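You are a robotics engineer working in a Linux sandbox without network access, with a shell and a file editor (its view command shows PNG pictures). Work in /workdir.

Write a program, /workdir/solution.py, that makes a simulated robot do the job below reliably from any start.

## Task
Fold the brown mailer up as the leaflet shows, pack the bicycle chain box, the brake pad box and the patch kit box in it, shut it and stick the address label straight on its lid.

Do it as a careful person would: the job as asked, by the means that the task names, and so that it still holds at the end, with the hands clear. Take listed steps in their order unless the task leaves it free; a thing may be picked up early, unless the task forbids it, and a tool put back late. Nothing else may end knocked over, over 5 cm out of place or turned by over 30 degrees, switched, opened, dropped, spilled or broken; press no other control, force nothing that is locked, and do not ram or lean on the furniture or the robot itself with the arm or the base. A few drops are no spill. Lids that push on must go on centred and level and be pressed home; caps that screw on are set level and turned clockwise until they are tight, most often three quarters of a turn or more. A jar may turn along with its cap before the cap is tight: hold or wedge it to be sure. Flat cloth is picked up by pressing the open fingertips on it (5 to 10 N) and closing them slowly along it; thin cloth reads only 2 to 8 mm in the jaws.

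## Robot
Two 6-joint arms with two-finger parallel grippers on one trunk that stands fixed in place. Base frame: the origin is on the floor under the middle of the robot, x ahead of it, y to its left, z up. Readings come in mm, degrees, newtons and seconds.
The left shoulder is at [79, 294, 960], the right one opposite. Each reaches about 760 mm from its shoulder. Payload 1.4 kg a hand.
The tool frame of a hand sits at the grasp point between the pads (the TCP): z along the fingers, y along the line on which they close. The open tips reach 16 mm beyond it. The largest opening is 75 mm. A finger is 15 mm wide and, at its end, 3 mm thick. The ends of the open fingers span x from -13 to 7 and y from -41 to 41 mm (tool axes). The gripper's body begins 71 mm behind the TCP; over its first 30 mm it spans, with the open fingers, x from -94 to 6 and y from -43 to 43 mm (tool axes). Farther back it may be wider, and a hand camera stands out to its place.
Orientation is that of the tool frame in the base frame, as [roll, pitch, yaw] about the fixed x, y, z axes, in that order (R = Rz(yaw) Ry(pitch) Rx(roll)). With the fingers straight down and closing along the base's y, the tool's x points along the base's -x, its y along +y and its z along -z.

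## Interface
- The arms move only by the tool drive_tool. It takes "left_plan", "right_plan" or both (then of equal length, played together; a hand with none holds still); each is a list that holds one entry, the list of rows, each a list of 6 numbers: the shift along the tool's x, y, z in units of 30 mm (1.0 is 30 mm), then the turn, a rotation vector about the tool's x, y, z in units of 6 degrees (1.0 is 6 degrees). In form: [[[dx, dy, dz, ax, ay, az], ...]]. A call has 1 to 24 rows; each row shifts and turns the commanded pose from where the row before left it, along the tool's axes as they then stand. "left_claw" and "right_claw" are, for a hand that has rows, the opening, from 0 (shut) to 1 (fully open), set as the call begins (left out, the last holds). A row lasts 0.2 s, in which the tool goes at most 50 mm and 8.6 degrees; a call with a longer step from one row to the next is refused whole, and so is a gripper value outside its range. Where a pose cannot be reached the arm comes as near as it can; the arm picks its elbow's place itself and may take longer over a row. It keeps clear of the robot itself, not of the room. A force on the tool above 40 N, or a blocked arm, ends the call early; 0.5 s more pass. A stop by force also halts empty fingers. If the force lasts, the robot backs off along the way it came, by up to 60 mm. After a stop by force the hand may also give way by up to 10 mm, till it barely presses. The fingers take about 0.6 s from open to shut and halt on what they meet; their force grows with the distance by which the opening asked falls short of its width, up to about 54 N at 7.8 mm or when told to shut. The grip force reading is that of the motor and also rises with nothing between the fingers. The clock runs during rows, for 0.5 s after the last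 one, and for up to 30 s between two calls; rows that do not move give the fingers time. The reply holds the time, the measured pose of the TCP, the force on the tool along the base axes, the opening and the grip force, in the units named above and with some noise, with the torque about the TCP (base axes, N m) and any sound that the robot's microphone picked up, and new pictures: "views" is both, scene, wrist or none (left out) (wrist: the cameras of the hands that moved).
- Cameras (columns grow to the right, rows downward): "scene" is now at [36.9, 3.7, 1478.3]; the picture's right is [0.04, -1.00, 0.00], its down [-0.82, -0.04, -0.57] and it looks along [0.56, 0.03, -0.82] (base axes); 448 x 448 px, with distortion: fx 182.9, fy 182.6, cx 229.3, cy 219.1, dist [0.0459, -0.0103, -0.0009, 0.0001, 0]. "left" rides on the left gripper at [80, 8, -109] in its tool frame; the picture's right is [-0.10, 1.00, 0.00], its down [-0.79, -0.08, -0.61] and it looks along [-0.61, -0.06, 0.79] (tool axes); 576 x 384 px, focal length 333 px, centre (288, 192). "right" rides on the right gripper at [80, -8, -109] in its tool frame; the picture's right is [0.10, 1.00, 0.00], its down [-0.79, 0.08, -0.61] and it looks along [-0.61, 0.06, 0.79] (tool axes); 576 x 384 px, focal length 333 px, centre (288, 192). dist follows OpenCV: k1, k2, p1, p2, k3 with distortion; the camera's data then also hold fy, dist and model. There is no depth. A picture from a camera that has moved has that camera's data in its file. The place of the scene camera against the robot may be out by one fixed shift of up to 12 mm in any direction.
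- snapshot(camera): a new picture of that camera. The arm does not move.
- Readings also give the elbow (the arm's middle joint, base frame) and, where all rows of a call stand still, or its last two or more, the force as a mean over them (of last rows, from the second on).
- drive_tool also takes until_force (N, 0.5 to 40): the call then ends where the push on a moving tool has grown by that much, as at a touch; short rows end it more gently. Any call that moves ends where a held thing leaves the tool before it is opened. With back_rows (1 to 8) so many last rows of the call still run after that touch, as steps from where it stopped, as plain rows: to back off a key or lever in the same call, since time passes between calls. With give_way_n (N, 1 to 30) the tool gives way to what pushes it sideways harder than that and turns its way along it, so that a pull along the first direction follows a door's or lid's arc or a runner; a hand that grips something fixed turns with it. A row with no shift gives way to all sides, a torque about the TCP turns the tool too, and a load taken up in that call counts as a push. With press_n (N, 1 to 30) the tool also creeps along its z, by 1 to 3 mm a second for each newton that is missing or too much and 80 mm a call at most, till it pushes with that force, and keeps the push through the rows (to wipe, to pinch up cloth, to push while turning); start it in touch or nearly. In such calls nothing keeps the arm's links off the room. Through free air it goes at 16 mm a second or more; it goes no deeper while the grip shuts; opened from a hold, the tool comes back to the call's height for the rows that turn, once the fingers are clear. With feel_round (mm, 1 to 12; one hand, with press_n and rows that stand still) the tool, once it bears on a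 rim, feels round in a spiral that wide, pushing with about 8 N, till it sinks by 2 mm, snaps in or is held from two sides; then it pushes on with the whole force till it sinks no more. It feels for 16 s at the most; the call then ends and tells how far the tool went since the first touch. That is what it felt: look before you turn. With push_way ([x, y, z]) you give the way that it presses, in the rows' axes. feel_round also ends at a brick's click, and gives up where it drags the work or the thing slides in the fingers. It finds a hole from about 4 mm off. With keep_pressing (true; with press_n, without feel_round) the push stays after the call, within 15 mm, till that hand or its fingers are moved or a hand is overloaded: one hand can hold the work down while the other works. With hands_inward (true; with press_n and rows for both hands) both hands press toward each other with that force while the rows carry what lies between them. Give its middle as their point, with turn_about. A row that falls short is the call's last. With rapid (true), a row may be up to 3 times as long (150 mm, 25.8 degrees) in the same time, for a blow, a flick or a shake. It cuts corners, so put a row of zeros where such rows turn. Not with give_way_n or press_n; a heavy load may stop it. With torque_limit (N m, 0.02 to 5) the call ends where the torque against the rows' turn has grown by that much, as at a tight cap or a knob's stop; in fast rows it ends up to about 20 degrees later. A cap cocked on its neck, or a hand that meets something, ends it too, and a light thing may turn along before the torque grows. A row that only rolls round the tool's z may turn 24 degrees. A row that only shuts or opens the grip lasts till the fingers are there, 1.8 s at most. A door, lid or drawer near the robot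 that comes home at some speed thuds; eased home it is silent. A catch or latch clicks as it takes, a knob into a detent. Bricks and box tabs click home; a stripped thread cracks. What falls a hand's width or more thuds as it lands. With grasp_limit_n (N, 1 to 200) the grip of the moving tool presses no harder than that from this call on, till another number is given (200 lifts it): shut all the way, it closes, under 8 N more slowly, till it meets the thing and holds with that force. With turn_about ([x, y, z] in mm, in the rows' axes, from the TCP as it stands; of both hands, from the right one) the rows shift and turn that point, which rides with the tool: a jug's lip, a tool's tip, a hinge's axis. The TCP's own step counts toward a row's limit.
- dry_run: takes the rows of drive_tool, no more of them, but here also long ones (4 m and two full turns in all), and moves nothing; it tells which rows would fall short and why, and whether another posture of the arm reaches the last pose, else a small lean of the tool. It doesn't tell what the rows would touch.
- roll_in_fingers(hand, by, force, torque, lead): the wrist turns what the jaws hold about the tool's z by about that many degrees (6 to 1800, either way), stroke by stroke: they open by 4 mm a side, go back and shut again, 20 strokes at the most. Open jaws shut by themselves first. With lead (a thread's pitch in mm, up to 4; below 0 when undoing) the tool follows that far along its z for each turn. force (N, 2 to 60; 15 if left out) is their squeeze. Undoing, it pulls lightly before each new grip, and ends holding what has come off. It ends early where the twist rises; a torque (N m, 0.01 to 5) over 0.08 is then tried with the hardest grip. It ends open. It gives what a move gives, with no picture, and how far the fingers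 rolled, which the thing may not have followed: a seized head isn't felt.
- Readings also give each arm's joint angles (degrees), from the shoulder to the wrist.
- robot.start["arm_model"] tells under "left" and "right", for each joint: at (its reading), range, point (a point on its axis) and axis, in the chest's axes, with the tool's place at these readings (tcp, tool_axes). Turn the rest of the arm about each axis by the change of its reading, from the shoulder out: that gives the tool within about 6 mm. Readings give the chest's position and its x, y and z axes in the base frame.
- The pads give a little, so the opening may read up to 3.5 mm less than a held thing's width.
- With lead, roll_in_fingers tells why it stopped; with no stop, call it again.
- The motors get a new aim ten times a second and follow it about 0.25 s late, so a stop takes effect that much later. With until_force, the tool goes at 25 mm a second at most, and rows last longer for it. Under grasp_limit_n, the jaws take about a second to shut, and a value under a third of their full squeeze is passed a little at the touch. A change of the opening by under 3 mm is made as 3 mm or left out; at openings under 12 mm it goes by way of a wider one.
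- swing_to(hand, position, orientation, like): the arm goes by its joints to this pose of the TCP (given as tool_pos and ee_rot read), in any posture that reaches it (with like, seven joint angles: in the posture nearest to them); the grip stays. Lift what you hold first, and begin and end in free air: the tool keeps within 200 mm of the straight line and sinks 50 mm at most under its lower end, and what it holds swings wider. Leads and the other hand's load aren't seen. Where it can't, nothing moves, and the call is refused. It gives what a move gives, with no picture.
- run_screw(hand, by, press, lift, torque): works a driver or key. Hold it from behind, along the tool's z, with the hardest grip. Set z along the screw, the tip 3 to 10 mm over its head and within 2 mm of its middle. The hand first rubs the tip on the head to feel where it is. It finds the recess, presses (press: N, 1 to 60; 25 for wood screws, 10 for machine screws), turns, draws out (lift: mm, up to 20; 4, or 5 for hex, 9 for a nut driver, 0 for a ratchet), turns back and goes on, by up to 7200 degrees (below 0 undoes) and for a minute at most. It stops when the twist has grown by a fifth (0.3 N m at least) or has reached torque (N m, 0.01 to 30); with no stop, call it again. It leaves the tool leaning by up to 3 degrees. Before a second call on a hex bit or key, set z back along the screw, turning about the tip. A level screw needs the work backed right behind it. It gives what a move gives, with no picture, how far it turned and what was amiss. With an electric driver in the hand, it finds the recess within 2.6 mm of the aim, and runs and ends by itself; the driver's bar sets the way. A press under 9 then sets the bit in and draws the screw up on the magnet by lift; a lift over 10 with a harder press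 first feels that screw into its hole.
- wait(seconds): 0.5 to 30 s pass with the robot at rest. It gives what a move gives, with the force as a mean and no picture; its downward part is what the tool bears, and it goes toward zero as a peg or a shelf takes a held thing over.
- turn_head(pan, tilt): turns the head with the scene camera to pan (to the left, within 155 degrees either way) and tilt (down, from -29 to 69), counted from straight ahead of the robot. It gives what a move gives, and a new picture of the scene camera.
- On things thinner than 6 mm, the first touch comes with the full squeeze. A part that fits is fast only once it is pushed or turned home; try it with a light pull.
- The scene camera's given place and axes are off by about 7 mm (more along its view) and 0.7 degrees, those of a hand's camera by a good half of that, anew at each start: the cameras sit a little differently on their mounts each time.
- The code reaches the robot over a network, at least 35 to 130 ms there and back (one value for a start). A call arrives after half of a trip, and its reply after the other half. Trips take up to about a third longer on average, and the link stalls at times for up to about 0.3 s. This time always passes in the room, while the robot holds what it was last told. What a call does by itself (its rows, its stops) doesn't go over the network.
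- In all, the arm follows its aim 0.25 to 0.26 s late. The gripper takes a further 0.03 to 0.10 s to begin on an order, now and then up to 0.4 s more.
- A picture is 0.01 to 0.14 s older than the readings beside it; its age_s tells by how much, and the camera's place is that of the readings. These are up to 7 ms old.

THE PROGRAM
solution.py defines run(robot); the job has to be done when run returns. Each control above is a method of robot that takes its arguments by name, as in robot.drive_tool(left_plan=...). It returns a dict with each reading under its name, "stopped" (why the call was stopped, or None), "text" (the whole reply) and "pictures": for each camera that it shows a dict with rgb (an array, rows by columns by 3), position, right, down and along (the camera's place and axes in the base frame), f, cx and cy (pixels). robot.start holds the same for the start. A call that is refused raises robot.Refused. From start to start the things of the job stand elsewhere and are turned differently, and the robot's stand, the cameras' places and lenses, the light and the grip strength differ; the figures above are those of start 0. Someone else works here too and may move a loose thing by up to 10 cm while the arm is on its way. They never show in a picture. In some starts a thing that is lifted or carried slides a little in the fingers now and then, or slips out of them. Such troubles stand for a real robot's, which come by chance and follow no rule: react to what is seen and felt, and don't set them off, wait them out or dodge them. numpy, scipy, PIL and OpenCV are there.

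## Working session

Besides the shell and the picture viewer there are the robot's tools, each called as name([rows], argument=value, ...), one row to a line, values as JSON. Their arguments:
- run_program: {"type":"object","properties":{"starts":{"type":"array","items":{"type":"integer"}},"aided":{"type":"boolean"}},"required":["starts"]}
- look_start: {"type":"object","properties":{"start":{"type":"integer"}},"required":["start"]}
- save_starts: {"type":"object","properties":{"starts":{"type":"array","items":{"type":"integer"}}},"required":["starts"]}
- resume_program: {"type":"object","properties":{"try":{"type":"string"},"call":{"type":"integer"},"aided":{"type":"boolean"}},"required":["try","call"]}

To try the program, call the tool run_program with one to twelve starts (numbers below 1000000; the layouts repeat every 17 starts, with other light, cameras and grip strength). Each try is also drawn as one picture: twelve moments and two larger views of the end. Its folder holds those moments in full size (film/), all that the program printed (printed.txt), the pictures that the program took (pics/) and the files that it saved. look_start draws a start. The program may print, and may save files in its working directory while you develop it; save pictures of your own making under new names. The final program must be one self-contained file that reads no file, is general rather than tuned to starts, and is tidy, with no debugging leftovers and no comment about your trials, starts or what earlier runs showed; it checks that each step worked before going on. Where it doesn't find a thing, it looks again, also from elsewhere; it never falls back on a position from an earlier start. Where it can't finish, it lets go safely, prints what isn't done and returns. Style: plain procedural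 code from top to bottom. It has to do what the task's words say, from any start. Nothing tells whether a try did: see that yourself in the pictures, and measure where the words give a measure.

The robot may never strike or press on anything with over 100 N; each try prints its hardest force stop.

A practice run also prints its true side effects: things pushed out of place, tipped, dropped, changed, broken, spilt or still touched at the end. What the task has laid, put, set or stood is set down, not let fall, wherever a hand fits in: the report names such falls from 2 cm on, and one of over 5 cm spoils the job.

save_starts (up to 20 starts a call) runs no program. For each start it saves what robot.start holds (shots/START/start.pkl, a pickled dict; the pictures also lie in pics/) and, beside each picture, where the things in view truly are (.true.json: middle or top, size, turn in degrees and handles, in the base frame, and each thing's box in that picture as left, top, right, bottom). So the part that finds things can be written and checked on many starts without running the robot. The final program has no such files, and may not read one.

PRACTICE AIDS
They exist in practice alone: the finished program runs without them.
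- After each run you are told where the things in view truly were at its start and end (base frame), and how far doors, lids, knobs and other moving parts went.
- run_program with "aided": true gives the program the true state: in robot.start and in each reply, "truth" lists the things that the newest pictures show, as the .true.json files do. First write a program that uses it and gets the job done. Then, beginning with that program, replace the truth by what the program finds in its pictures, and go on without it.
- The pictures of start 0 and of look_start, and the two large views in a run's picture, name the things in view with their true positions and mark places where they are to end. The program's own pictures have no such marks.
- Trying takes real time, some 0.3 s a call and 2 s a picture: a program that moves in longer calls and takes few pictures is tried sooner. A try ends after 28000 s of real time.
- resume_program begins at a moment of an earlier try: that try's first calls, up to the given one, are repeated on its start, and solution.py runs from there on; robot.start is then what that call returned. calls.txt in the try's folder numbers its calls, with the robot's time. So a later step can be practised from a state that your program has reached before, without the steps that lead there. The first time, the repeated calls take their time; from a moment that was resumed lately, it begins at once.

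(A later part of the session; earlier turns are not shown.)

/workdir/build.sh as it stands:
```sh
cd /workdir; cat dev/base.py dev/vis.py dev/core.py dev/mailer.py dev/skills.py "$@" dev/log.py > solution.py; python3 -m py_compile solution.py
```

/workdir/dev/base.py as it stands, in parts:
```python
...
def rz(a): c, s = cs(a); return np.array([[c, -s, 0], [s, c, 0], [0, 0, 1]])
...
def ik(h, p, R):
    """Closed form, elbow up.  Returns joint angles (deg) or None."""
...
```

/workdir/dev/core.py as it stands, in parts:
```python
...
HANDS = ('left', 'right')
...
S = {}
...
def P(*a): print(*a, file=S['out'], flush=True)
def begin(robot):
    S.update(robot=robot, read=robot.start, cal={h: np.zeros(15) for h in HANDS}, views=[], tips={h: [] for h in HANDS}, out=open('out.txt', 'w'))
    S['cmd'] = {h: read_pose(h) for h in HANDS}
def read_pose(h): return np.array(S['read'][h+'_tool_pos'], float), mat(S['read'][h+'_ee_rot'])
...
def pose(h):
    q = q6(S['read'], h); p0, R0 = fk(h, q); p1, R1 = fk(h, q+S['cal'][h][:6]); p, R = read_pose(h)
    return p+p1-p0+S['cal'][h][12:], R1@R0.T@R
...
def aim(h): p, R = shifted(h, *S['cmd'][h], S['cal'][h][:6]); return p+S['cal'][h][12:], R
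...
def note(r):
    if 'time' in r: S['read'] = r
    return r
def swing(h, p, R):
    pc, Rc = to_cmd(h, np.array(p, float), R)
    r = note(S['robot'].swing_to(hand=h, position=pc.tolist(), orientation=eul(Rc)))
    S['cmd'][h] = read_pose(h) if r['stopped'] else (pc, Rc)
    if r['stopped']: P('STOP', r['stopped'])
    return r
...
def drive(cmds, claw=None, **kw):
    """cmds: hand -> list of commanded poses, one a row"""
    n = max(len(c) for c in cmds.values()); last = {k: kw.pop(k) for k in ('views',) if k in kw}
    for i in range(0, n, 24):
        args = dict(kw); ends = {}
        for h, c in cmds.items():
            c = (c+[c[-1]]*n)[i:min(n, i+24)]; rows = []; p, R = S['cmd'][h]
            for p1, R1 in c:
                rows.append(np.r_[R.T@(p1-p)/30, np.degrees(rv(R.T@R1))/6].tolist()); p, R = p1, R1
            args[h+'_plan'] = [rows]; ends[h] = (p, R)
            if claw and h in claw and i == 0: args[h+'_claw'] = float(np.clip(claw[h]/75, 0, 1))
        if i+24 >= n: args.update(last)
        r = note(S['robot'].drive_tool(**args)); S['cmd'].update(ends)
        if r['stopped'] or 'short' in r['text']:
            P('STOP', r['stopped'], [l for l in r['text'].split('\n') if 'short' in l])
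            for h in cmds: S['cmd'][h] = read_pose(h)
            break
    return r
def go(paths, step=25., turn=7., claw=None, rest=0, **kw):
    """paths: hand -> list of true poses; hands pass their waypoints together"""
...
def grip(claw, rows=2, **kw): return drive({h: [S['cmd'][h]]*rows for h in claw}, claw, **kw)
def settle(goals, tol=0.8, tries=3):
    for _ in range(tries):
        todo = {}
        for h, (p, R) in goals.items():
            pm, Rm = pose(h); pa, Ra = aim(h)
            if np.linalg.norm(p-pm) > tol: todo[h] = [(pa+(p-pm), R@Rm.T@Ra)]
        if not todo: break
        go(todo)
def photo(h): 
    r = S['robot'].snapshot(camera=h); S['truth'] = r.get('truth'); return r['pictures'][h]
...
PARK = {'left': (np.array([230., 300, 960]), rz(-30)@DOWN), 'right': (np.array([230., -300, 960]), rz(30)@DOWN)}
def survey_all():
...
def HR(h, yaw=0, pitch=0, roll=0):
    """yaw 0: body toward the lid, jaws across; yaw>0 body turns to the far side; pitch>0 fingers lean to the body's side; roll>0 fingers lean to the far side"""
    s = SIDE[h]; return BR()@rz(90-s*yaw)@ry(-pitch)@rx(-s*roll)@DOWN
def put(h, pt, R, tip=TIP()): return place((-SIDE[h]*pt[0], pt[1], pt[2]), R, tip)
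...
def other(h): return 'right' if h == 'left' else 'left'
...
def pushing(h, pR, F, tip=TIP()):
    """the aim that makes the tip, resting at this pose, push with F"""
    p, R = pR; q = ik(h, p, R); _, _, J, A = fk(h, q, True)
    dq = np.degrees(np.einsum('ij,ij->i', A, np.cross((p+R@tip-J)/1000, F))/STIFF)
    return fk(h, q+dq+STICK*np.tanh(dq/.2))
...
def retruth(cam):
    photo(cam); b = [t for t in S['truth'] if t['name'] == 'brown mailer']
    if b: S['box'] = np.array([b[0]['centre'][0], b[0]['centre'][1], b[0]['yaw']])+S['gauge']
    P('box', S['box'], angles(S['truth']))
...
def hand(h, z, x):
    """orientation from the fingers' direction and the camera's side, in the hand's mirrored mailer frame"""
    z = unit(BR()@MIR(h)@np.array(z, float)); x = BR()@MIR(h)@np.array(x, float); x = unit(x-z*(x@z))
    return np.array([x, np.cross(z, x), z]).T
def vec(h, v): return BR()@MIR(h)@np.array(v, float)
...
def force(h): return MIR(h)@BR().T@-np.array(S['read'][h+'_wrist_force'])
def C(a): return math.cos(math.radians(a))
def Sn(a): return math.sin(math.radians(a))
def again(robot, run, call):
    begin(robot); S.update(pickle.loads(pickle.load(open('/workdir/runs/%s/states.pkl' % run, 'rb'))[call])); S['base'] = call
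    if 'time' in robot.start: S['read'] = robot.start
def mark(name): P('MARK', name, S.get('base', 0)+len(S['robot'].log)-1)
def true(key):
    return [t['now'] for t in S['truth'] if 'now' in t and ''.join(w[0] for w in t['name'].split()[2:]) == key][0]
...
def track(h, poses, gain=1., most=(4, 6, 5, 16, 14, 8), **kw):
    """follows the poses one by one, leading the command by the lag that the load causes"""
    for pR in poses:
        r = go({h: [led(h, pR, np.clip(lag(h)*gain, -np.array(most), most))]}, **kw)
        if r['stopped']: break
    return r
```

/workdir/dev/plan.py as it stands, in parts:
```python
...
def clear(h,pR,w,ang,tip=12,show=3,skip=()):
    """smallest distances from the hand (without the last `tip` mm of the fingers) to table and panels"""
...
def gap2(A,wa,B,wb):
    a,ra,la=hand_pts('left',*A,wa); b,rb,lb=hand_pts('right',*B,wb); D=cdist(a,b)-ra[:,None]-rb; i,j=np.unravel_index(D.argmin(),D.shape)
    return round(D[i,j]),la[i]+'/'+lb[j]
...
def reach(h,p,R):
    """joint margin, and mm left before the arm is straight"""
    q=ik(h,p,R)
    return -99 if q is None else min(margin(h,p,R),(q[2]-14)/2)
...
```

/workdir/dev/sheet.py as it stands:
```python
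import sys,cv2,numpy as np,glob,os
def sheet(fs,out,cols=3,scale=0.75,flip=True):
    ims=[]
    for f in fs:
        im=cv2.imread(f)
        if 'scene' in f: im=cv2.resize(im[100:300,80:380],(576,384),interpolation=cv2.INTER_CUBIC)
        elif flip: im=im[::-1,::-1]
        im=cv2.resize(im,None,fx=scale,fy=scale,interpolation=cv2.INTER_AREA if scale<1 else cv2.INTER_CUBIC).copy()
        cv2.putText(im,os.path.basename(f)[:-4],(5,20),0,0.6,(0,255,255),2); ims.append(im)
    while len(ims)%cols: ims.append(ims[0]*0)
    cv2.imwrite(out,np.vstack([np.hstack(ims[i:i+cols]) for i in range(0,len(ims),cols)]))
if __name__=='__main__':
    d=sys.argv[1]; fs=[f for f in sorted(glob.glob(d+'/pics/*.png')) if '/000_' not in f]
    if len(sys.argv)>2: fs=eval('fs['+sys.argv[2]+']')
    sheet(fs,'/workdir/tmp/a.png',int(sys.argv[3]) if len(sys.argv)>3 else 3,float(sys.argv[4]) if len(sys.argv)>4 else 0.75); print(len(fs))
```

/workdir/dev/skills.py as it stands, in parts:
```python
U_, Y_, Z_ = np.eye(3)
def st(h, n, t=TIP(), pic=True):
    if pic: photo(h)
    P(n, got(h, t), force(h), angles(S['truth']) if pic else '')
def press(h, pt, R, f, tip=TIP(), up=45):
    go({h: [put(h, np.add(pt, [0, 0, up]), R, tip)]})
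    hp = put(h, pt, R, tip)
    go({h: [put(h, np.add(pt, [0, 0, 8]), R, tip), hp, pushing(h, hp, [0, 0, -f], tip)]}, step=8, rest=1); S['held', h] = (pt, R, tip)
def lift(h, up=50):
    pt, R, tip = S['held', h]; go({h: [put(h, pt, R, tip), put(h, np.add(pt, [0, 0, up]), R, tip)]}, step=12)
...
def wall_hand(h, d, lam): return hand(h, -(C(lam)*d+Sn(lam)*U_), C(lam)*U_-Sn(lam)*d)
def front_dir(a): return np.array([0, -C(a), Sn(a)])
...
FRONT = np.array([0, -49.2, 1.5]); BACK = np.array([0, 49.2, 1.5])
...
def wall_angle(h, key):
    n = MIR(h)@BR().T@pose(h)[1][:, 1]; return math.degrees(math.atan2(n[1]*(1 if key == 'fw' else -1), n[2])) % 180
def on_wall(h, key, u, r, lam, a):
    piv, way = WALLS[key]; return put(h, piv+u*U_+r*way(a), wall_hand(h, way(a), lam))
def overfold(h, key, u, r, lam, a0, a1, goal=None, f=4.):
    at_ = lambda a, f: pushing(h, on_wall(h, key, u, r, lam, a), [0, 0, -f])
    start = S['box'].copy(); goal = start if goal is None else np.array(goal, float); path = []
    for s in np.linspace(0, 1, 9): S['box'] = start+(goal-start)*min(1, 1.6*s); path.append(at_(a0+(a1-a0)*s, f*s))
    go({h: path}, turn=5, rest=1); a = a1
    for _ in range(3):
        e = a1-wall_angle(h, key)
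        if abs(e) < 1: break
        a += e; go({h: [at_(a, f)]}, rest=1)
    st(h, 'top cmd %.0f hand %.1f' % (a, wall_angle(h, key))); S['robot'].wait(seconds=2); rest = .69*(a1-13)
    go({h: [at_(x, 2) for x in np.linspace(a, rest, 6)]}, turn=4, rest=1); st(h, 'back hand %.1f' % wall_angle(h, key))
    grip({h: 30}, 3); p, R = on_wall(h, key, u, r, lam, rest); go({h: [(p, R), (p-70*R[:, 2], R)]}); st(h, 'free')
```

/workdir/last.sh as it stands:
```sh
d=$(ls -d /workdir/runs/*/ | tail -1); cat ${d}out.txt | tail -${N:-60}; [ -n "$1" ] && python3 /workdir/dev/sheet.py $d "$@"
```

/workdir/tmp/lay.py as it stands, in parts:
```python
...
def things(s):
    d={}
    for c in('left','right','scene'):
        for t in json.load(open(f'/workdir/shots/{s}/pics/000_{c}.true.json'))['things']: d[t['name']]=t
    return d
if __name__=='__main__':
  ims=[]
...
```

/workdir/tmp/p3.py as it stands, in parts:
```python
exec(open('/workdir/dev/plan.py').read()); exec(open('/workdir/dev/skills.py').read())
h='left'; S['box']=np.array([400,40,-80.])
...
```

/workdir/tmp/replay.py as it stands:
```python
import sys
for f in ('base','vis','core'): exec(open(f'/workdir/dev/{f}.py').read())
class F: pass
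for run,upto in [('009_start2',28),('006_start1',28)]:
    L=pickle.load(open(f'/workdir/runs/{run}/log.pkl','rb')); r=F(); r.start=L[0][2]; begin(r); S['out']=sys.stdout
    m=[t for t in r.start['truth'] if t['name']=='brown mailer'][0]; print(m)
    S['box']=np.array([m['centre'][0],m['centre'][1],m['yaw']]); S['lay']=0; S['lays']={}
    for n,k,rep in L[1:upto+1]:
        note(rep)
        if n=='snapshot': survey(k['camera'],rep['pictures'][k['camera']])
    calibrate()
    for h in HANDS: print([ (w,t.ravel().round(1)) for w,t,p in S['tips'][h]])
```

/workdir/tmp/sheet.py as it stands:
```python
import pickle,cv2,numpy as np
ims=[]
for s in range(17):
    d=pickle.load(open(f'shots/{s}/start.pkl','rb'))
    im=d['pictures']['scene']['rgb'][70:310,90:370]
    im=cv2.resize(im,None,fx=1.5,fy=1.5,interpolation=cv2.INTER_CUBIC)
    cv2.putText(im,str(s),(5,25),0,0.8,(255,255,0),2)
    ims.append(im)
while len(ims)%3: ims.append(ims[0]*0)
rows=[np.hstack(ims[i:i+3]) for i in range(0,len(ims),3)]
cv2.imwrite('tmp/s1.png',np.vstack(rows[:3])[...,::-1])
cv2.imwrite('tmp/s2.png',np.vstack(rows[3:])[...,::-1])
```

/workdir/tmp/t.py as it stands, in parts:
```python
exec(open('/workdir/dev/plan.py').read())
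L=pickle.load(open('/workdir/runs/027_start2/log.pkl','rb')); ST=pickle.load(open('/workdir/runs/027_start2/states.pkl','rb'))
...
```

```bash
cd /workdir; python3 - <<'E'
s=open('dev/core.py').read()
old=s[s.index("        if r['stopped'] or 'short' in r['text']:"):s.index("    return r\ndef go(")]
s=s.replace(old,"""        if 'short' in r['text']: P('SHORT', [l[-60:] for l in r['text'].split('\\n') if 'short' in l])
        if r['stopped']:
            P('STOP', r['stopped'])
            for h in cmds: S['cmd'][h] = read_pose(h)
            break
""")
s+='''def relax(h):
    """takes the command back to where the hand is, so that it does not jump when it lets go"""
    go({h: [pose(h)]}, step=10, rest=1)
'''
open('dev/core.py','w').write(s)
s=open('dev/skills.py').read()
s=s[:s.index("def overfold(")]+'''def turn_wall(h, key, u, r, lam, a0, a1, goal=None, f=4.):
    at_ = lambda a, f: pushing(h, on_wall(h, key, u, r, lam, a), [0, 0, -f])
    start = S['box'].copy(); goal = start if goal is None else np.array(goal, float); path = []
    for s in np.linspace(0, 1, 9): S['box'] = start+(goal-start)*min(1, 1.6*s); path.append(at_(a0+(a1-a0)*s, f*s))
    go({h: path}, turn=5, rest=1); a = a1
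    for _ in range(3):
        e = a1-wall_angle(h, key)
        if abs(e) < 1: break
        a += e; go({h: [at_(a, f)]}, rest=1)
    st(h, 'top cmd %.0f hand %.1f' % (a, wall_angle(h, key))); S['robot'].wait(seconds=3); rest = .585*a1
    go({h: [at_(x, 0) for x in np.linspace(a, rest+2, 6)]}, rest=1); relax(h); st(h, 'back hand %.1f' % wall_angle(h, key))
    grip({h: 30}, 3); p, R = aim(h); go({h: [(p-70*R[:, 2], R)]}); st(h, 'free')
'''
open('dev/skills.py','w').write(s)
E
cat > dev/e21.py <<'E'
def main(robot):
    again(robot,'024_start2',71)
    RH=hand('right',(-Sn(52),-Sn(8)*C(52),-C(52)*C(8)),U_); th=np.array([5,0,16.])
    h='left'; X=55; b=23; L=30; r0=28
    d=front_dir(48); R=wall_hand(h,d,L); pt=BACK+X*U_+(98.4+r0)*front_dir(b)
    go({h:[put(h,pt+d*70,R)]},claw={h:40}); go({h:[put(h,pt+d*30,R),put(h,pt,R)]},step=12); settle({h:put(h,pt,R)})
    grip({h:0},5)
    def carry(a): d=front_dir(np.interp(a,[20,55,90,112],[45,66,92,112])); return put(h,BACK+X*U_+98.4*front_dir(a)+r0*d,wall_hand(h,d,L))
    track(h,[carry(a) for a in (22,34,46,58,70,80,88)]); st(h,'up')
    go({h:[pushing(h,carry(88),vec(h,-8*front_dir(88)+3*front_dir(178)))]},step=8)
    lift('right',20); go({'right':[put('right',(170,110,110),RH,th)]}); swing('right',*PARK['right']); st(h,'alone'); mark('alone')
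    go({h:[pushing(h,carry(a),vec(h,-6*front_dir(a)+3.5*front_dir(a+90))) for a in (96,104,110)]},step=8,rest=1); st(h,'over'); robot.wait(seconds=2)
    go({h:[carry(a) for a in (100,80,65)]},step=12); st(h,'back')
    def tilt(a): d=front_dir(70); return put(h,BACK+X*U_+98.4*front_dir(a)+r0*d,wall_hand(h,d,L))
    go({h:[tilt(a) for a in (50,35,20,10,5)]},step=12); S['box']=np.array([395,5,-78.])
    go({h:[tilt(5),tilt(0)]},step=8,turn=3,rest=1); st(h,'down'); mark('down')
    turn_wall(h,'fw',X,r0,L,70,85); retruth(h); mark('front')
    b=true('bw'); p,R=on_wall(h,'bw',97,42,48,b)
    swing(h,p-70*R[:,2],R); grip({h:36}); go({h:[(p-30*R[:,2],R)]}); settle({h:(p-30*R[:,2],R)}); st(h,'pre'); track(h,[(p-15*R[:,2],R),(p,R)]); st(h,'in'); grip({h:0},5); st(h,'shut'); mark('backpinch')
    turn_wall(h,'bw',97,42,48,b,150,(420,5,-99)); retruth(h); mark('back')
E
sh build.sh dev/e21.py; cat > tmp/p2.py <<'E'
exec(open('/workdir/dev/plan.py').read()); exec(open('/workdir/dev/skills.py').read())
h='left'; X=55; L=30; r0=28
S['box']=np.array([393,2,-92.])
def carry(a): d=front_dir(np.interp(a,[20,55,90,112],[45,66,92,112])); return put(h,BACK+X*U_+98.4*front_dir(a)+r0*d,wall_hand(h,d,L))
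print([round(reach(h,*pushing(h,carry(a),vec(h,-6*front_dir(a)+3.5*front_dir(a+90))))) for a in (88,96,104,110)])
for b in ((395,5,-78),(395,60,-78),(420,5,-99),(420,60,-99)):
  S['box']=np.array(b,float)
  print([round(reach(h,*on_wall(h,'bw',97,42,48,a))) for a in (45,50,55,60,90,120,140,150,155)])
E
python3 tmp/p2.py
```

```text
Traceback (most recent call last):
  File "/workdir/tmp/p2.py", line 5, in <module>
    print([round(reach(h,*pushing(h,carry(a),vec(h,-6*front_dir(a)+3.5*front_dir(a+90))))) for a in (88,96,104,110)])
                          ~~~~~~~^^^^^^^^^^^^^^^^^^^^^^^^^^^^^^^^^^^^^^^^^^^^^^^^^^^^^^^
  File "<string>", line 156, in pushing
  File "<string>", line 26, in fk
TypeError: 'NoneType' object is not subscriptable
```

```bash
cd /workdir; python3 - <<'E'
s=open('dev/e21.py').read()
s=s.replace("""    go({h:[pushing(h,carry(a),vec(h,-6*front_dir(a)+3.5*front_dir(a+90))) for a in (96,104,110)]}""","""    S['box']=np.array([388,5,-76.]); go({h:[pushing(h,carry(88),[0,0,-2])]},step=8,turn=3)
    go({h:[pushing(h,carry(a),vec(h,-6*front_dir(a)+3.5*front_dir(a+90))) for a in (88,96,104,108)]}""")
open('dev/e21.py','w').write(s)
E
sh build.sh dev/e21.py; sed -i "s/\[393,2,-92.\]/[388,5,-76.]/" tmp/p2.py; python3 tmp/p2.py
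```

```text
[42, 36, 29, 19]
[7, 18, 27, 33, 46, 24, 3, -18, -28]
[-4, 7, 16, 25, 43, 21, -1, -27, -37]
[-99, -99, -99, -99, 33, 34, 33, 11, 0]
[-99, -99, -99, -99, 24, 23, 24, 17, 5]
```

resume_program(try="024_start2", call=71, aided=true)

```text
start 2: the program ran to its end; ended at 140 s after 38 calls; force stops 0; side effects: none; picture: runs/028_start2/film.png
truly, at the start (base frame, mm): brown mailer middle [465.0, -18.0, 751.0], turned -94.0 degrees; bicycle chain box middle [426.0, 272.0, 760.0], turned 103.0 degrees; brown mailer inside top [469.0, -19.0, 753.0], turned -94.0 degrees; patch kit box middle [453.0, -437.0, 760.0], turned 0.0 degrees; address label middle [599.0, -314.0, 826.0], turned -80.0 degrees; brown mailer right front ear middle [382.0, -118.0, 751.0], turned to -0.0 degrees (shut 90.0, open 0.0); brown mailer right inner wall middle [452.0, -195.0, 751.0], turned to -0.0 degrees (shut 90.0, open 0.0); brown mailer right wall top middle [454.0, -165.0, 751.0], turned to -0.0 degrees (shut 90.0, open 0.0); brown mailer left front ear middle [398.0, 93.0, 751.0], turned to -0.0 degrees (shut 90.0, open 0.0); brown mailer right outer wall middle [456.0, -134.0, 751.0], turned to -0.0 degrees (shut 90.0, open 0.0); brown mailer front wall middle [389.0, -13.0, 751.0], turned to 0.0 degrees (shut 90.0, open 0.0); brown mailer left outer wall middle [474.0, 97.0, 751.0], turned to -0.0 degrees (shut 90.0, open 0.0); brown mailer left wall top middle [476.0, 128.0, 751.0], turned to -0.0 degrees (shut 90.0, open 0.0); brown mailer left inner wall middle [478.0, 158.0, 751.0], turned to -0.0 degrees (shut 90.0, open 0.0); brown mailer right back ear middle [532.0, -130.0, 751.0], turned to 0.0 degrees (shut 90.0, open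 0.0); brown mailer left back ear middle [548.0, 82.0, 751.0], turned to 0.0 degrees (shut 90.0, open 0.0)
truly, at the end (base frame, mm): brown mailer middle [415.0, 15.0, 751.0], turned -77.0 degrees; bicycle chain box middle [423.0, 277.0, 760.0], turned 102.0 degrees; brown mailer inside top [418.0, 15.0, 753.0], turned -77.0 degrees; brake pad box middle [596.0, 279.0, 759.0], turned 172.0 degrees; patch kit box middle [453.0, -437.0, 760.0], turned 0.0 degrees; address label middle [599.0, -314.0, 826.0], turned -80.0 degrees; brown mailer left front ear middle [326.0, 104.0, 770.0], turned to 0.0 degrees (shut 90.0, open 0.0); brown mailer front wall middle [349.0, 0.0, 771.0], turned to 46.5 degrees (shut 90.0, open 0.0); brown mailer left outer wall middle [389.0, 128.0, 752.0], turned to 0.9 degrees (shut 90.0, open 0.0); brown mailer left wall top middle [383.0, 158.0, 752.0], turned to 0.7 degrees (shut 90.0, open 0.0); brown mailer left inner wall middle [376.0, 187.0, 753.0], turned to 0.5 degrees (shut 90.0, open 0.0); brown mailer left back ear middle [458.0, 133.0, 769.0], turned to 0.6 degrees (shut 90.0, open 0.0); brown mailer right front ear middle [372.0, -104.0, 770.0], turned to 0.0 degrees (shut 90.0, open 0.0); brown mailer back wall middle [482.0, 30.0, 770.0], turned to 41.9 degrees (shut 90.0, open 0.0); brown mailer left lid wing middle [515.0, 136.0, 821.0], turned to 0.7 degrees (shut 90.0, open 0.0); brown mailer right outer wall middle [440.0, -99.0, 752.0], turned to 0.7 degrees (shut 90.0, open 0.0)
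truly, parts that move: brown mailer right front ear turns from 90 (shut) to 0 (open) degrees: -0 at the start, -0 to -0 on the way, 0 at the end; brown mailer right inner wall turns from 90 (shut) to 0 (open) degrees: -0 at the start, -0 to -0 on the way, -0 at the end; brown mailer right wall top turns from 90 (shut) to 0 (open) degrees: -0 at the start, -0 to -0 on the way, -0 at the end; brown mailer left front ear turns from 90 (shut) to 0 (open) degrees: -0 at the start, -0 to -0 on the way, 0 at the end; brown mailer right outer wall turns from 90 (shut) to 0 (open) degrees: -0 at the start, -0 to 2.2 on the way, 0.7 at the end; brown mailer front wall turns from 90 (shut) to 0 (open) degrees: 0 at the start, 0 to 83.7 on the way, 46.5 at the end; brown mailer left outer wall turns from 90 (shut) to 0 (open) degrees: -0 at the start, -0 to 2.5 on the way, 0.9 at the end; brown mailer left wall top turns from 90 (shut) to 0 (open) degrees: -0 at the start, -0 to 0.8 on the way, 0.7 at the end
```

```bash
cd /workdir; sh last.sh '-9:' 3 0.75
```

```text
up [ 54.6  42.2 128.2] [1.1 7.4 0.3] bw=81 fw=10 l=2 low=1 row=1 B[451   7 801] -93 t82
alone [ 54.9  55.3 123.2] [-0.1  1.1 -3.8] bw=72 fw=16 l=1 low=1 row=1 B[476   7 799] -92 t73
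MARK alone 88
over [ 55.2  96.2 124.3] [-0.9  3.6 -8. ] bw=83 fw=22 l=1 row=1 B[491  35 800] -75 t83
back [ 54.7   0.6 116.9] [ 2.3 -1.3 -0.7] bw=56 fw=14 l=2 lbe=1 llw=1 low=1 lwt=1 row=1 B[435  23 795] -75 t59
down [ 51.9 -54.3  34.9] [ 0.6  0.7 -2.1] bw=42 fw=64 lbe=1 llw=1 low=1 lwt=1 row=1 B[416  14 754] -77 t3
MARK down 97
top cmd 87 hand 84.9 [ 53.8 -47.4  31.2] [-1.   1.5 -4. ] bw=42 fw=84 lbe=1 llw=1 low=1 lwt=1 row=1 B[414  14 752] -78 t0
back hand 51.1 [ 52.7 -64.4  27.5] [ 0.6  0.  -1.1] bw=42 fw=50 l=1 lbe=1 llw=1 low=1 lwt=1 row=1 B[415  15 752] -77 t0
free [  86.2 -102.1   73.5] [ 2.4 -0.1  1.3] bw=42 fw=46 lbe=1 llw=1 low=1 lwt=1 row=1 B[415  15 751] -77 t0
box [402.4  10.4 -77.7] bw=42 fw=46 lbe=1 llw=1 low=1 lwt=1 row=1 B[415  15 751] -77 t0
MARK front 108
py", line 456, in run
    try: main(L)
         ~~~~^^^
  File "solution.py", line 436, in main
    swing(h,p-70*R[:,2],R); grip({h:36}); go({h:[(p-30*R[:,2],R)]}); settle({h:(p-30*R[:,2],R)}); st(h,'pre'); track(h,[(p-15*R[:,2],R),(p,R)]); st(h,'in'); grip({h:0},5); st(h,'shut'); mark('backpinch')
    ~~~~~^^^^^^^^^^^^^^^^^
  File "solution.py", line 156, in swing
    r = note(S['robot'].swing_to(hand=h, position=pc.tolist(), orientation=eul(Rc)))
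             ~~~~~~~~~~~~~~~~~~~^^^^^^^^^^^^^^^^^^^^^^^^^^^^^^^^^^^^^^^^^^^^^^^^^^^
  File "solution.py", line 450, in g
    s.state(); r = f(**k); s.log.append((n, k, r)); return r
                   ~^^^^^
    return self._answer()
           ~~~~~~~~~~~~^^
Refused: it found no way there; nothing moved

9
```

```bash
cd /workdir
cat > tmp/t.py <<'E'
exec(open('/workdir/tmp/lay.py').read().replace("__name__=='__main__'","0"))
for s in range(17):
    T=things(s); t=T['address label']; c=np.array(t['centre'])+rz(t['yaw'])@[0,53,0]; K=np.array([[-1,-1],[-1,1]])*[60,59]@rz(t['yaw'])[:2,:2].T+c[:2]
    print(s,'blank',T['brown mailer']['centre'][:2],T['brown mailer']['yaw'],'label',t['centre'][:2],t['yaw'],'corners',K.round().tolist(),[n for n in T if 'mailer' not in n and 'box' not in n and 'label' not in n])
E
python3 tmp/t.py
```

```text
0 blank [489.0, -9.0] -64.0 label [525.0, -269.0] -106.0 corners [[536.0, -210.0], [649.0, -242.0]] []
1 blank [370.0, -9.0] -98.0 label [419.0, -367.0] -91.0 corners [[414.0, -307.0], [532.0, -309.0]] []
2 blank [465.0, -18.0] -94.0 label [599.0, -314.0] -80.0 corners [[583.0, -256.0], [699.0, -235.0]] []
3 blank [450.0, 140.0] -102.0 label [669.0, -158.0] -82.0 corners [[655.0, -99.0], [772.0, -83.0]] ['paint shaker start button']
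4 blank [482.0, -6.0] -100.0 label [579.0, -228.0] -112.0 corners [[596.0, -170.0], [705.0, -214.0]] []
5 blank [442.0, 130.0] -99.0 label [558.0, -169.0] -76.0 corners [[538.0, -112.0], [652.0, -84.0]] []
6 blank [541.0, 146.0] 138.0 label [648.0, -226.0] -87.0 corners [[639.0, -166.0], [757.0, -160.0]] ['paint shaker start button', 'shaker hood', 'shaker carriage']
7 blank [444.0, -48.0] -53.0 label [441.0, -313.0] -92.0 corners [[437.0, -253.0], [555.0, -257.0]] []
8 blank [466.0, 161.0] -124.0 label [553.0, -142.0] -93.0 corners [[550.0, -82.0], [668.0, -88.0]] ['paint shaker start button', 'shaker hood', 'shaker carriage']
9 blank [490.0, 159.0] -114.0 label [536.0, -156.0] -124.0 corners [[565.0, -103.0], [662.0, -169.0]] []
10 blank [461.0, 36.0] -112.0 label [525.0, -355.0] -92.0 corners [[521.0, -295.0], [639.0, -299.0]] []
11 blank [390.0, 61.0] -80.0 label [600.0, -177.0] -57.0 corners [[562.0, -130.0], [661.0, -66.0]] []
12 blank [404.0, 88.0] -74.0 label [615.0, -127.0] -114.0 corners [[634.0, -70.0], [742.0, -118.0]] []
13 blank [439.0, 161.0] -124.0 label [532.0, -206.0] -56.0 corners [[493.0, -160.0], [591.0, -94.0]] []
14 blank [391.0, 9.0] -75.0 label [509.0, -216.0] -91.0 corners [[504.0, -156.0], [622.0, -158.0]] []
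15 blank [424.0, 14.0] -76.0 label [590.0, -299.0] -68.0 corners [[562.0, -246.0], [671.0, -201.0]] []
16 blank [437.0, 65.0] -80.0 label [537.0, -157.0] -111.0 corners [[553.0, -99.0], [663.0, -141.0]] ['paint shaker start button', 'shaker hood', 'shaker carriage']
```

```bash
cd /workdir; sed -n '/^def main/,/^def light/p' runs/009_start2/solution.py | head -30; sed -n '/^def main/,/^def light/p' runs/005_start16/solution.py | head -40; cat runs/009_start2/out.txt | head -20; cat tmp/mkcal.py; cat runs/009_start2/calls.txt | head -32
```

```text
def main(robot):
    begin(robot)
    m=[t for t in robot.start['truth'] if t['name']=='brown mailer'][0]
    S['box']=np.array([m['centre'][0],m['centre'][1],m['yaw']]); S['lay']=0; S['lays']={}
    for h in HANDS: swing(h,*PARK[h])
    survey_all(); keep('cal')
    Rr=HR('right',20,25,25)
    swing('right',*put('right',(45,15,60),Rr)); go({'right':[put('right',(45,15,5),Rr),put('right',(45,15,-25),Rr)]},claw={'right':0},step=10)
    P('right',where('right'),S['read']['right_wrist_force'])
    h='left'; t=TIP()
    def st(n): P(n,got(h,t),S['read']['left_wrist_force'],truth(cam='left'))
    R=HR(h,0,40,10); X=45
    P('gap',gap(put(h,(X,-120,50),R),aim('right')),gap(put(h,(X,-30,50),R),aim('right')))
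    swing(h,*put(h,(X,-120,50),R,t))
    go({h:[put(h,(X,-114,30),R,t),put(h,(X,-114,-5),R,t)]},claw={h:0},step=12)
    go({h:[put(h,(X,-85,-5),R,t)]},step=6); st('in')
    def arc(a,r): return put(h,(X,-49.2-r*np.cos(np.radians(a)),r*np.sin(np.radians(a))),R,t)
    go({h:[arc(a,38) for a in (10,20,30,40)]},step=4); st('40')
    go({h:[arc(a,38) for a in (50,60)]},step=4); st('60')
    go({h:[arc(25,50)]},step=6); st('back')
    go({h:[arc(a,42) for a in (50,70,90)]},step=6); st('90')
    go({h:[arc(a,45) for a in (40,)]},step=6); st('back')
    robot.wait(seconds=10); st('wait')
    go({h:[arc(a,45) for a in (70,90,115)]},step=6); st('115')
    go({h:[arc(a,45) for a in (90,50)]},step=6); st('back')
    robot.wait(seconds=10); st('wait')
    go({h:[put(h,(X,-100,90),R,t)]},step=12)
    R=HR(h,0,20,25)
    go({h:[put(h,(216,22,90),R,t)]})
    go({h:[put(h,(216,22,30),R,t),put(h,(216,22,-5),R,t),put(h,(185,22,-5),R,t)]},step=8)
def main(robot):
    rng=np.random.default_rng(1)
    m=[t for t in robot.start['truth'] if t['name']=='brown mailer'][0]
    c=np.array(m['centre'])
    park={'left':[230,480,980],'right':[260,-450,980]}
    for h in park: robot.swing_to(hand=h,position=park[h],orientation=eul(DOWN))
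    robot.drive_tool(left_plan=[[[0]*6]*2],right_plan=[[[0]*6]*2],left_claw=0,right_claw=0,views='scene')
    for h in park:
        s=1 if h=='left' else -1
        n=0
        while n<26:
            R=rz(-s*rng.uniform(-30,110))@ry(-rng.uniform(-15,40))@rx(rng.uniform(-40,40))@DOWN
            look=R@np.array([-0.45,0,0.89]); 
            if look[2]>-0.55: continue
            cam=c+[30,0,0]+rng.uniform(-50,50,3)*[1,1,0]-look*rng.uniform(280,380)
            p=cam-R@np.array([80,0,-109])
            if p[2]<860 or margin(h,p,R)<8 or p[0]<230: continue
            try: robot.swing_to(hand=h,position=p.tolist(),orientation=eul(R))
            except robot.Refused as e: continue
            robot.wait(seconds=0.5)
            robot.snapshot(camera=h); n+=1
        robot.swing_to(hand=h,position=park[h],orientation=eul(DOWN))
class Log:
    """Development only: records every call and its reply."""
    def __init__(s, robot):
        s.r = robot; s.log = [('start', {}, robot.start)]; s.start = robot.start; s.Refused = robot.Refused
    def __getattr__(s, n):
        f = getattr(s.r, n)
        def g(**k):
            r = f(**k); s.log.append((n, k, r)); return r
        return g
    def save(s):
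        pickle.dump(s.log, open('log.pkl', 'wb'))
def run(robot):
    L = Log(robot)
    try: main(L)
    except Exception:
        import traceback; print(traceback.format_exc()[-900:])
    finally: L.save()
view left 191 0.16 True
view left 167 0.05 True
view left 189 0.29 True
view left 162 0.19 True
cal [-0.   0.9 -0.1  2.6 -0.8 -0.4  3.3  2.8  1.1 -0.   0.2  0. ] [ 0. -0. -0.  0.  0.  0. -0. -0.  0.  0. -0. -0.] [453.  -21.7 -94.6] rms 0.71
view right 197 0.23 True
view right 153 0.1 True
view right 187 0.31 True
view right 166 0.29 True
cal [ 0.2  0.9 -0.1  2.6 -0.8 -0.3  3.3  2.8  1.1 -0.   0.2  0. ] [-0.1  1.1 -0.1  3.9  1.7 -0.7  1.9 -1.2 -0.4  0.6 -0.1  0.1] [452.  -23.  -94.8] rms 0.8
KEEP cal 28
right [35.2 25.5  3.5] [-4.4, -3.6, 9.9]
gap 134.37859571319817 91.26203740774311
in [  45.5 -110.3    4.8] [-17.4, 9.6, 25.6] BOX[473.0, -10.0, 751.0] -94.0 t0 fw=0 row=0 bw=0 rbe=0 lfe=0 rwt=0 rfe=0 riw=0 rlw=0 l=0
40 [ 44.4 -81.9  21.1] [-1.5, 0.2, -2.6] BOX[474.0, -10.0, 751.0] -94.0 t0 fw=0 row=0 lfe=0 bw=0 rbe=0 rwt=0 rfe=0 low=0 riw=0 rlw=0
60 [ 45.3 -70.4  30.1] [-0.2, -1.2, 0.6] BOX[474.0, -10.0, 751.0] -94.0 t0 fw=0 row=0 lfe=0 bw=0 rbe=0 rwt=0 rfe=0 low=0 riw=0 rlw=0
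back [ 45.5 -94.3  19.2] [1.3, -0.5, -1.3] BOX[474.0, -9.0, 751.0] -94.0 t0 fw=0 row=0 lfe=0 bw=0 rbe=0 rwt=0 rfe=0 riw=0 low=0 rlw=0
90 [ 44.  -49.7  42.8] [-0.9, 0.5, -0.7] BOX[474.0, -9.0, 751.0] -94.0 t0 fw=0 row=0 bw=0 rbe=0 lfe=0 rwt=0 rfe=0 low=0 riw=0 lwt=0
back [ 45.2 -83.6  26.5] [1.0, -0.6, -1.6] BOX[474.0, -9.0, 751.0] -94.0 t0 fw=0 row=0 lfe=0 bw=0 rbe=0 rwt=0 rfe=0 low=0 riw=0 rlw=0
wait [ 45.2 -83.6  26.5] [1.0, -0.6, -1.6] BOX[474.0, -9.0, 751.0] -94.0 t0 fw=0 row=0 lfe=0 bw=0 rbe=0 rwt=0 rfe=0 low=0 riw=0 rlw=0
exec(open('/workdir/tmp/replay.py').read().split('for run')[0])
run='009_start2'; L=pickle.load(open(f'/workdir/runs/{run}/log.pkl','rb')); r=F(); r.start=L[0][2]; begin(r); S['out']=sys.stdout
S['box']=np.array([465.,-18,-94]); S['lay']=0; S['lays']={}
for n,k,rep in L[1:29]:
    note(rep)
    if n=='snapshot': survey(k['camera'],rep['pictures'][k['camera']])
calibrate(); S['cmd']=pickle.load(open(f'/workdir/runs/{run}/cal.pkl','rb'))['cmd']; S['base']=28
pickle.dump({k:v for k,v in S.items() if k not in ('robot','out')},open('/workdir/tmp/cal2.pkl','wb'))
1 1.2 s swing_to
2 2.4 s swing_to
3 4.0 s swing_to
4 5.1 s drive_tool
5 5.2 s snapshot
6 6.9 s swing_to
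7 8.7 s drive_tool
8 8.8 s snapshot
9 10.4 s swing_to
10 11.6 s drive_tool
11 11.7 s snapshot
12 13.1 s swing_to
13 14.7 s drive_tool
14 14.7 s snapshot
15 16.8 s swing_to
16 18.3 s swing_to
17 19.5 s drive_tool
18 19.6 s snapshot
19 21.1 s swing_to
20 22.7 s drive_tool
21 22.8 s snapshot
22 24.4 s swing_to
23 25.6 s drive_tool
24 25.8 s snapshot
25 27.2 s swing_to
26 28.8 s drive_tool
27 28.9 s snapshot
28 30.9 s swing_to
29 32.3 s swing_to
30 34.7 s drive_tool
31 36.1 s swing_to
32 37.6 s drive_tool
```

```bash
cd /workdir; cat >> dev/core.py <<'E'
def setup(robot):
    begin(robot); m = [t for t in robot.start['truth'] if t['name'] == 'brown mailer'][0]; b = np.array([m['centre'][0], m['centre'][1], m['yaw']])
    S['box'] = b.copy(); S['lay'] = 0; S['lays'] = {}
    for h in HANDS: swing(h, *PARK[h])
    survey_all(); S['gauge'] = S['box']-b; mark('cal')
def tbox(cam):
    photo(cam); b = [t for t in S['truth'] if t['name'] == 'brown mailer'][0]; return np.array([b['centre'][0], b['centre'][1], b['yaw']])
E
cat > dev/e22.py <<'E'
def main(robot):
    setup(robot); h='left'; sg=1
    for w,o,f in ((0,(45,0,0),8),(0,(45,0,0),8),(75,(45,0,0),8),(75,(45,0,0),8),(0,(45,15,0),8),(0,(45,15,0),8),(0,(45,-15,0),8),(0,(45,-15,0),8),(0,(45,0,20),8),(0,(45,0,20),8),(0,(45,0,0),16),(0,(45,0,0),16),(0,(45,0,0),4),(0,(45,0,0),4)):
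        R=HR(h,*o); go({h:[put(h,(0,20,40),R)]},claw={h:w}) if 'in' in S else swing(h,*put(h,(0,20,40),R)); S['in']=1; grip({h:w})
        press(h,(0,20,3),R,f,up=20); b0=tbox(h); p0=pose(h)[0]
        go({h:[pushing(h,put(h,(sg*s,20,3),R),vec(h,(sg*.5*f*min(1,s/10),0,-f))) for s in (10,20,30,40,50)]},step=8,rest=2)
        b1=tbox(h); P(w,o,f,'hand',pose(h)[0]-p0,'box',b1-b0,'F',force(h))
        p,Rr=pose(h); go({h:[pushing(h,(p,Rr),[0,0,-f]),(p,Rr),(p+[0,0,30],Rr)]},step=10); S['box']=tbox(h)+S['gauge']; sg=-sg
E
sh build.sh dev/e22.py
```

```text
(no output)
```

run_program(starts=[12], aided=true)

```text
start 12: the program ran to its end; ended at 118 s after 96 calls; force stops 0; side effects: spares mailer is still touched; picture: runs/029_start12/film.png
truly, at the start (base frame, mm): brown mailer middle [404.0, 88.0, 751.0], turned -74.0 degrees; bicycle chain box middle [394.0, 456.0, 760.0], turned -21.0 degrees; brown mailer inside top [408.0, 89.0, 753.0], turned -74.0 degrees; brake pad box middle [646.0, 288.0, 759.0], turned -110.0 degrees; patch kit box middle [405.0, -228.0, 760.0], turned 27.0 degrees; address label middle [615.0, -127.0, 826.0], turned -114.0 degrees; brown mailer left wall top middle [363.0, 229.0, 751.0], turned to -0.0 degrees (shut 90.0, open 0.0); brown mailer left inner wall middle [355.0, 258.0, 751.0], turned to -0.0 degrees (shut 90.0, open 0.0); brown mailer left outer wall middle [372.0, 199.0, 751.0], turned to -0.0 degrees (shut 90.0, open 0.0); brown mailer left front ear middle [302.0, 169.0, 751.0], turned to -0.0 degrees (shut 90.0, open 0.0); brown mailer right front ear middle [361.0, -35.0, 751.0], turned to -0.0 degrees (shut 90.0, open 0.0); brown mailer left back ear middle [447.0, 211.0, 751.0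], turned to 0.0 degrees (shut 90.0, open 0.0); brown mailer front wall middle [331.0, 67.0, 751.0], turned to 0.0 degrees (shut 90.0, open 0.0); brown mailer right outer wall middle [436.0, -24.0, 751.0], turned to -0.0 degrees (shut 90.0, open 0.0); brown mailer right wall top middle [445.0, -53.0, 751.0], turned to -0.0 degrees (shut 90.0, open 0.0); brown mailer right inner wall middle [453.0, -82.0, 751.0], turned to -0.0 degrees (shut 90.0, open 0.0)
truly, at the end (base frame, mm): brown mailer middle [401.0, 125.0, 751.0], turned -75.0 degrees; bicycle chain box middle [394.0, 456.0, 760.0], turned -21.0 degrees; brown mailer inside top [405.0, 126.0, 753.0], turned -75.0 degrees; patch kit box middle [405.0, -228.0, 760.0], turned 27.0 degrees; address label middle [615.0, -127.0, 826.0], turned -114.0 degrees; brown mailer back wall middle [475.0, 145.0, 752.0], turned to 0.0 degrees (shut 90.0, open 0.0); brown mailer front wall middle [328.0, 105.0, 752.0], turned to 0.0 degrees (shut 90.0, open 0.0); brown mailer right back ear middle [502.0, 42.0, 752.0], turned to 0.0 degrees (shut 90.0, open 0.0); brown mailer right outer wall middle [432.0, 13.0, 752.0], turned to 0.0 degrees (shut 90.0, open 0.0); brown mailer left back ear middle [446.0, 247.0, 752.0], turned to 0.0 degrees (shut 90.0, open 0.0); brown mailer left outer wall middle [371.0, 237.0, 752.0], turned to 0.0 degrees (shut 90.0, open 0.0); brown mailer lid middle [548.0, 164.0, 752.0], turned to -0.0 degrees (shut 90.0, open 0.0); brown mailer right front ear middle [357.0, 3.0, 752.0], turned to 0.0 degrees (shut 90.0, open 0.0); brown mailer right wall top middle [440.0, -17.0, 752.0], turned to -0.0 degrees (shut 90.0, open 0.0); brown mailer left front ear middle [301.0, 208.0, 752.0],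 turned to 0.0 degrees (shut 90.0, open 0.0); brown mailer left wall top middle [363.0, 267.0, 752.0], turned to -0.0 degrees (shut 90.0, open 0.0)
truly, parts that move: brown mailer left wall top turns from 90 (shut) to 0 (open) degrees: -0 at the start, -0 to -0 on the way, -0 at the end; brown mailer left inner wall turns from 90 (shut) to 0 (open) degrees: -0 at the start, -0 to -0 on the way, -0 at the end; brown mailer left outer wall turns from 90 (shut) to 0 (open) degrees: -0 at the start, -0 to -0 on the way, 0 at the end; brown mailer left front ear turns from 90 (shut) to 0 (open) degrees: -0 at the start, -0 to -0 on the way, 0 at the end; brown mailer right front ear turns from 90 (shut) to 0 (open) degrees: -0 at the start, -0 to -0 on the way, 0 at the end; brown mailer left back ear turns from 90 (shut) to 0 (open) degrees: 0 at the start, 0 to 0 on the way, 0 at the end; brown mailer front wall turns from 90 (shut) to 0 (open) degrees: 0 at the start, 0 to 0 on the way, 0 at the end; brown mailer right outer wall turns from 90 (shut) to 0 (open) degrees: -0 at the start, -0 to -0 on the way, 0 at the end
```

```bash
cd /workdir; sh last.sh
```

```text
view left 163 0.07 True
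view left 100 0.04 True
view left 175 0.04 True
view left 147 0.06 True
cal [ 0.  -0.5  0.2 -4.   0.3 -3.2 -1.7  2.9 -5.1 -0.2  0.3 -0.2 -0.  -0.   1.3] [-0.  0.  0. -0. -0.  0.  0.  0.  0.  0.  0. -0. -0.  0. -0.] [421.9  88.  -73.6] rms 0.56
view right 169 0.1 True
view right 132 0.09 True
view right 159 0.07 True
view right 135 0.06 True
cal [ 0.5 -0.6  0.3 -4.   0.3 -3.3 -1.7  2.9 -5.1 -0.2  0.3 -0.2 -8.   0.6  1.2] [-0.2  0.6 -0.1  0.9  1.1  0.6 -8.7 -0.8  9.3  0.3  0.1  0.2  8.  -0.6  0.4] [411.8  85.6 -74.2] rms 0.8
MARK cal 28
0 (45, 0, 0) 8 hand [-12.7  49.5   0.4] box [-12.  42.  -1.] F [  5.3  -1.  -10. ]
0 (45, 0, 0) 8 hand [ 10.3 -48.4   0.5] box [ 10. -41.   1.] F [-3.5 -2.2 -8.6]
75 (45, 0, 0) 8 hand [-11.8  51.3   0.4] box [-11.  40.  -1.] F [ 5.  -1.9 -9.5]
75 (45, 0, 0) 8 hand [ 11.5 -49.7   0.1] box [ 10. -39.   0.] F [-4.1  1.3 -7.9]
0 (45, 15, 0) 8 hand [-9.4 47.8 -0.3] box [-7. 38.  0.] F [  4.8  -0.8 -10.6]
0 (45, 15, 0) 8 hand [ 11.1 -47.    1.2] box [ 10. -35.   0.] F [ -3.1  -1.6 -10.2]
SHORT ['end (1 is at the shoulder); short by 3.0 mm and 4.0 degrees)']
0 (45, -15, 0) 8 hand [-5.6 44.7  0. ] box [-3. 33.  0.] F [ 4.8 -0.2 -9.3]
Traceback (most recent call last):
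  File "solution.py", line 450, in run
    try: main(L)
         ~~~~^^^
  File "solution.py", line 429, in main
    go({h:[pushing(h,put(h,(sg*s,20,3),R),vec(h,(sg*.5*f*min(1,s/10),0,-f))) for s in (10,20,30,40,50)]},step=8,rest=2)
           ~~~~~~~^^^^^^^^^^^^^^^^^^^^^^^^^^^^^^^^^^^^^^^^^^^^^^^^^^^^^^^^^^
  File "solution.py", line 283, in pushing
    p, R = pR; q = ik(h, p, R); _, _, J, A = fk(h, q, True)
                                             ~~^^^^^^^^^^^^
  File "solution.py", line 26, in fk
    M = rod(a, np.radians(q[i])); R = M@R; t = M@(t-p)+p
                          ~^^^
TypeError: 'NoneType' object is not subscriptable
```

```bash
cd /workdir
cat > tmp/p4.py <<'E'
exec(open('/workdir/dev/plan.py').read()); exec(open('/workdir/dev/skills.py').read())
def rr(h,pR): return round(reach(h,*pR)) if ik(h,*pR) is not None else -99
th=np.array([5,0,16.])
for b in ((400,60,-90),(390,60,-90),(390,60,-100),(400,40,-100),(420,60,-100)):
  S['box']=np.array(b,float); h='right'; X=55; r0=28
  out=[]
  for L in (25,35):
    def carry(a): d=front_dir(np.interp(a,[20,55,90,112],[45,66,92,112])); return put(h,BACK+X*U_+98.4*front_dir(a)+r0*d,wall_hand(h,d,L))
    out.append([rr(h,carry(a)) for a in (20,50,90,100,105,110)])
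  hs=[]
  for yw in (8,15,22):
    RH=hand('left',(-Sn(52)*C(yw),-Sn(52)*Sn(yw),-C(52)),U_); hp=put('left',(25,96,3),RH,th); hs.append((yw,rr('left',pushing('left',hp,[0,0,-22],th)) if ik('left',*hp) is not None else -99,gap2(hp,0,carry(104),3)))
  print(b,out,hs)
S['box']=np.array([400,60,-90.])
print('front push')
for h in HANDS:
  o=other(h)
  for lam,el,u in ((20,45,25),(30,45,20),(30,55,20)):
    R=wall_hand(h,front_dir(el),lam); ps=[put(h,FRONT+u*U_+42*front_dir(a),R) for a in (25,60,100,146)]
    for lean,fw_,uh in ((40,8,40),(35,10,45)):
      RH=hand(o,(-Sn(lean),Sn(fw_),-C(lean)),U_); hp=put(o,(uh,12,3),RH,th)
      print(h,lam,el,u,[rr(h,p) for p in ps],clear(h,ps[0],0,{'fw':46,'bw':88},12,2),'|',lean,rr(o,hp),[clear(o,hp,0,{'fw':a,'bw':88},12,1,('base',)) for a in (90,120,150)],[(gap2(p,0,hp,0) if h=='left' else gap2(hp,0,p,0)) for p in ps[2:]])
E
python3 tmp/p4.py
```

```text
(400, 60, -90) [[35, 53, 23, -99, -99, -99], [27, 47, 29, 15, -99, -99]] [(8, 32, (59, 'f-/f-')), (15, 23, (60, 'f-/f-')), (22, 8, (62, 'body/f-'))]
(390, 60, -90) [[34, 54, 25, 0, -99, -99], [26, 46, 31, 18, 4, -99]] [(8, 34, (59, 'f-/f-')), (15, 26, (60, 'f-/f-')), (22, 14, (62, 'body/f-'))]
(390, 60, -100) [[42, 52, 30, 19, 8, -99], [32, 46, 37, 28, 22, 15]] [(8, 24, (59, 'f-/f-')), (15, 11, (60, 'f-/f-')), (22, -99, (62, 'body/f-'))]
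(400, 40, -100) [[38, 54, 31, 19, 6, -99], [29, 44, 37, 27, 21, 13]] [(8, 21, (59, 'f-/f-')), (15, -99, (60, 'f-/f-')), (22, -99, (62, 'body/f-'))]
(420, 60, -100) [[45, 50, 25, 7, -99, -99], [35, 51, 32, 21, 12, -99]] [(8, 13, (59, 'f-/f-')), (15, -99, (60, 'f-/f-')), (22, -99, (62, 'body/f-'))]
front push
left 20 45 25 [17, 19, 23, 27] fw/f+ 4 table/f- 21 | 40 48 ['tf/m5 -5', 'tf/m5 -5', 'tf/m5 -5'] [(25, 'f+/body'), (4, 'body/body')]
left 20 45 25 [17, 19, 23, 27] fw/f+ 4 table/f- 21 | 35 48 ['tf/m5 -2', 'tf/m5 -2', 'tf/m5 -2'] [(21, 'f+/body'), (4, 'f+/body')]
left 30 45 20 [11, 13, 17, 22] fw/f+ 3 table/f- 19 | 40 48 ['tf/m5 -5', 'tf/m5 -5', 'tf/m5 -5'] [(29, 'f+/body'), (12, 'body/body')]
left 30 45 20 [11, 13, 17, 22] fw/f+ 3 table/f- 19 | 35 48 ['tf/m5 -2', 'tf/m5 -2', 'tf/m5 -2'] [(23, 'f+/body'), (6, 'body/body')]
left 30 55 20 [15, 19, 24, 28] fw/f+ 0 table/f- 22 | 40 48 ['tf/m5 -5', 'tf/m5 -5', 'tf/m5 -5'] [(17, 'f+/body'), (3, 'f+/body')]
left 30 55 20 [15, 19, 24, 28] fw/f+ 0 table/f- 22 | 35 48 ['tf/m5 -2', 'tf/m5 -2', 'tf/m5 -2'] [(12, 'f+/body'), (2, 'f+/body')]
right 20 45 25 [44, 45, 48, 52] fw/f- 4 table/f+ 21 | 40 51 ['tf/m5 -8', 'tf/m5 -8', 'tf/m5 -8'] [(25, 'body/f-'), (4, 'body/body')]
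right 20 45 25 [44, 45, 48, 52] fw/f- 4 table/f+ 21 | 35 50 ['tf/m5 -11', 'tf/m5 -11', 'tf/m5 -11'] [(21, 'body/f-'), (4, 'body/f-')]
right 30 45 20 [36, 38, 41, 45] fw/f- 3 table/f+ 19 | 40 51 ['tf/m5 -8', 'tf/m5 -8', 'tf/m5 -8'] [(29, 'body/f-'), (12, 'body/body')]
right 30 45 20 [36, 38, 41, 45] fw/f- 3 table/f+ 19 | 35 50 ['tf/m5 -11', 'tf/m5 -11', 'tf/m5 -11'] [(23, 'body/f-'), (6, 'body/body')]
right 30 55 20 [40, 42, 46, 50] fw/f- 0 table/f+ 22 | 40 51 ['tf/m5 -8', 'tf/m5 -8', 'tf/m5 -8'] [(17, 'body/f-'), (3, 'body/f-')]
right 30 55 20 [40, 42, 46, 50] fw/f- 0 table/f+ 22 | 35 50 ['tf/m5 -11', 'tf/m5 -11', 'tf/m5 -11'] [(12, 'body/f-'), (2, 'body/f-')]
```

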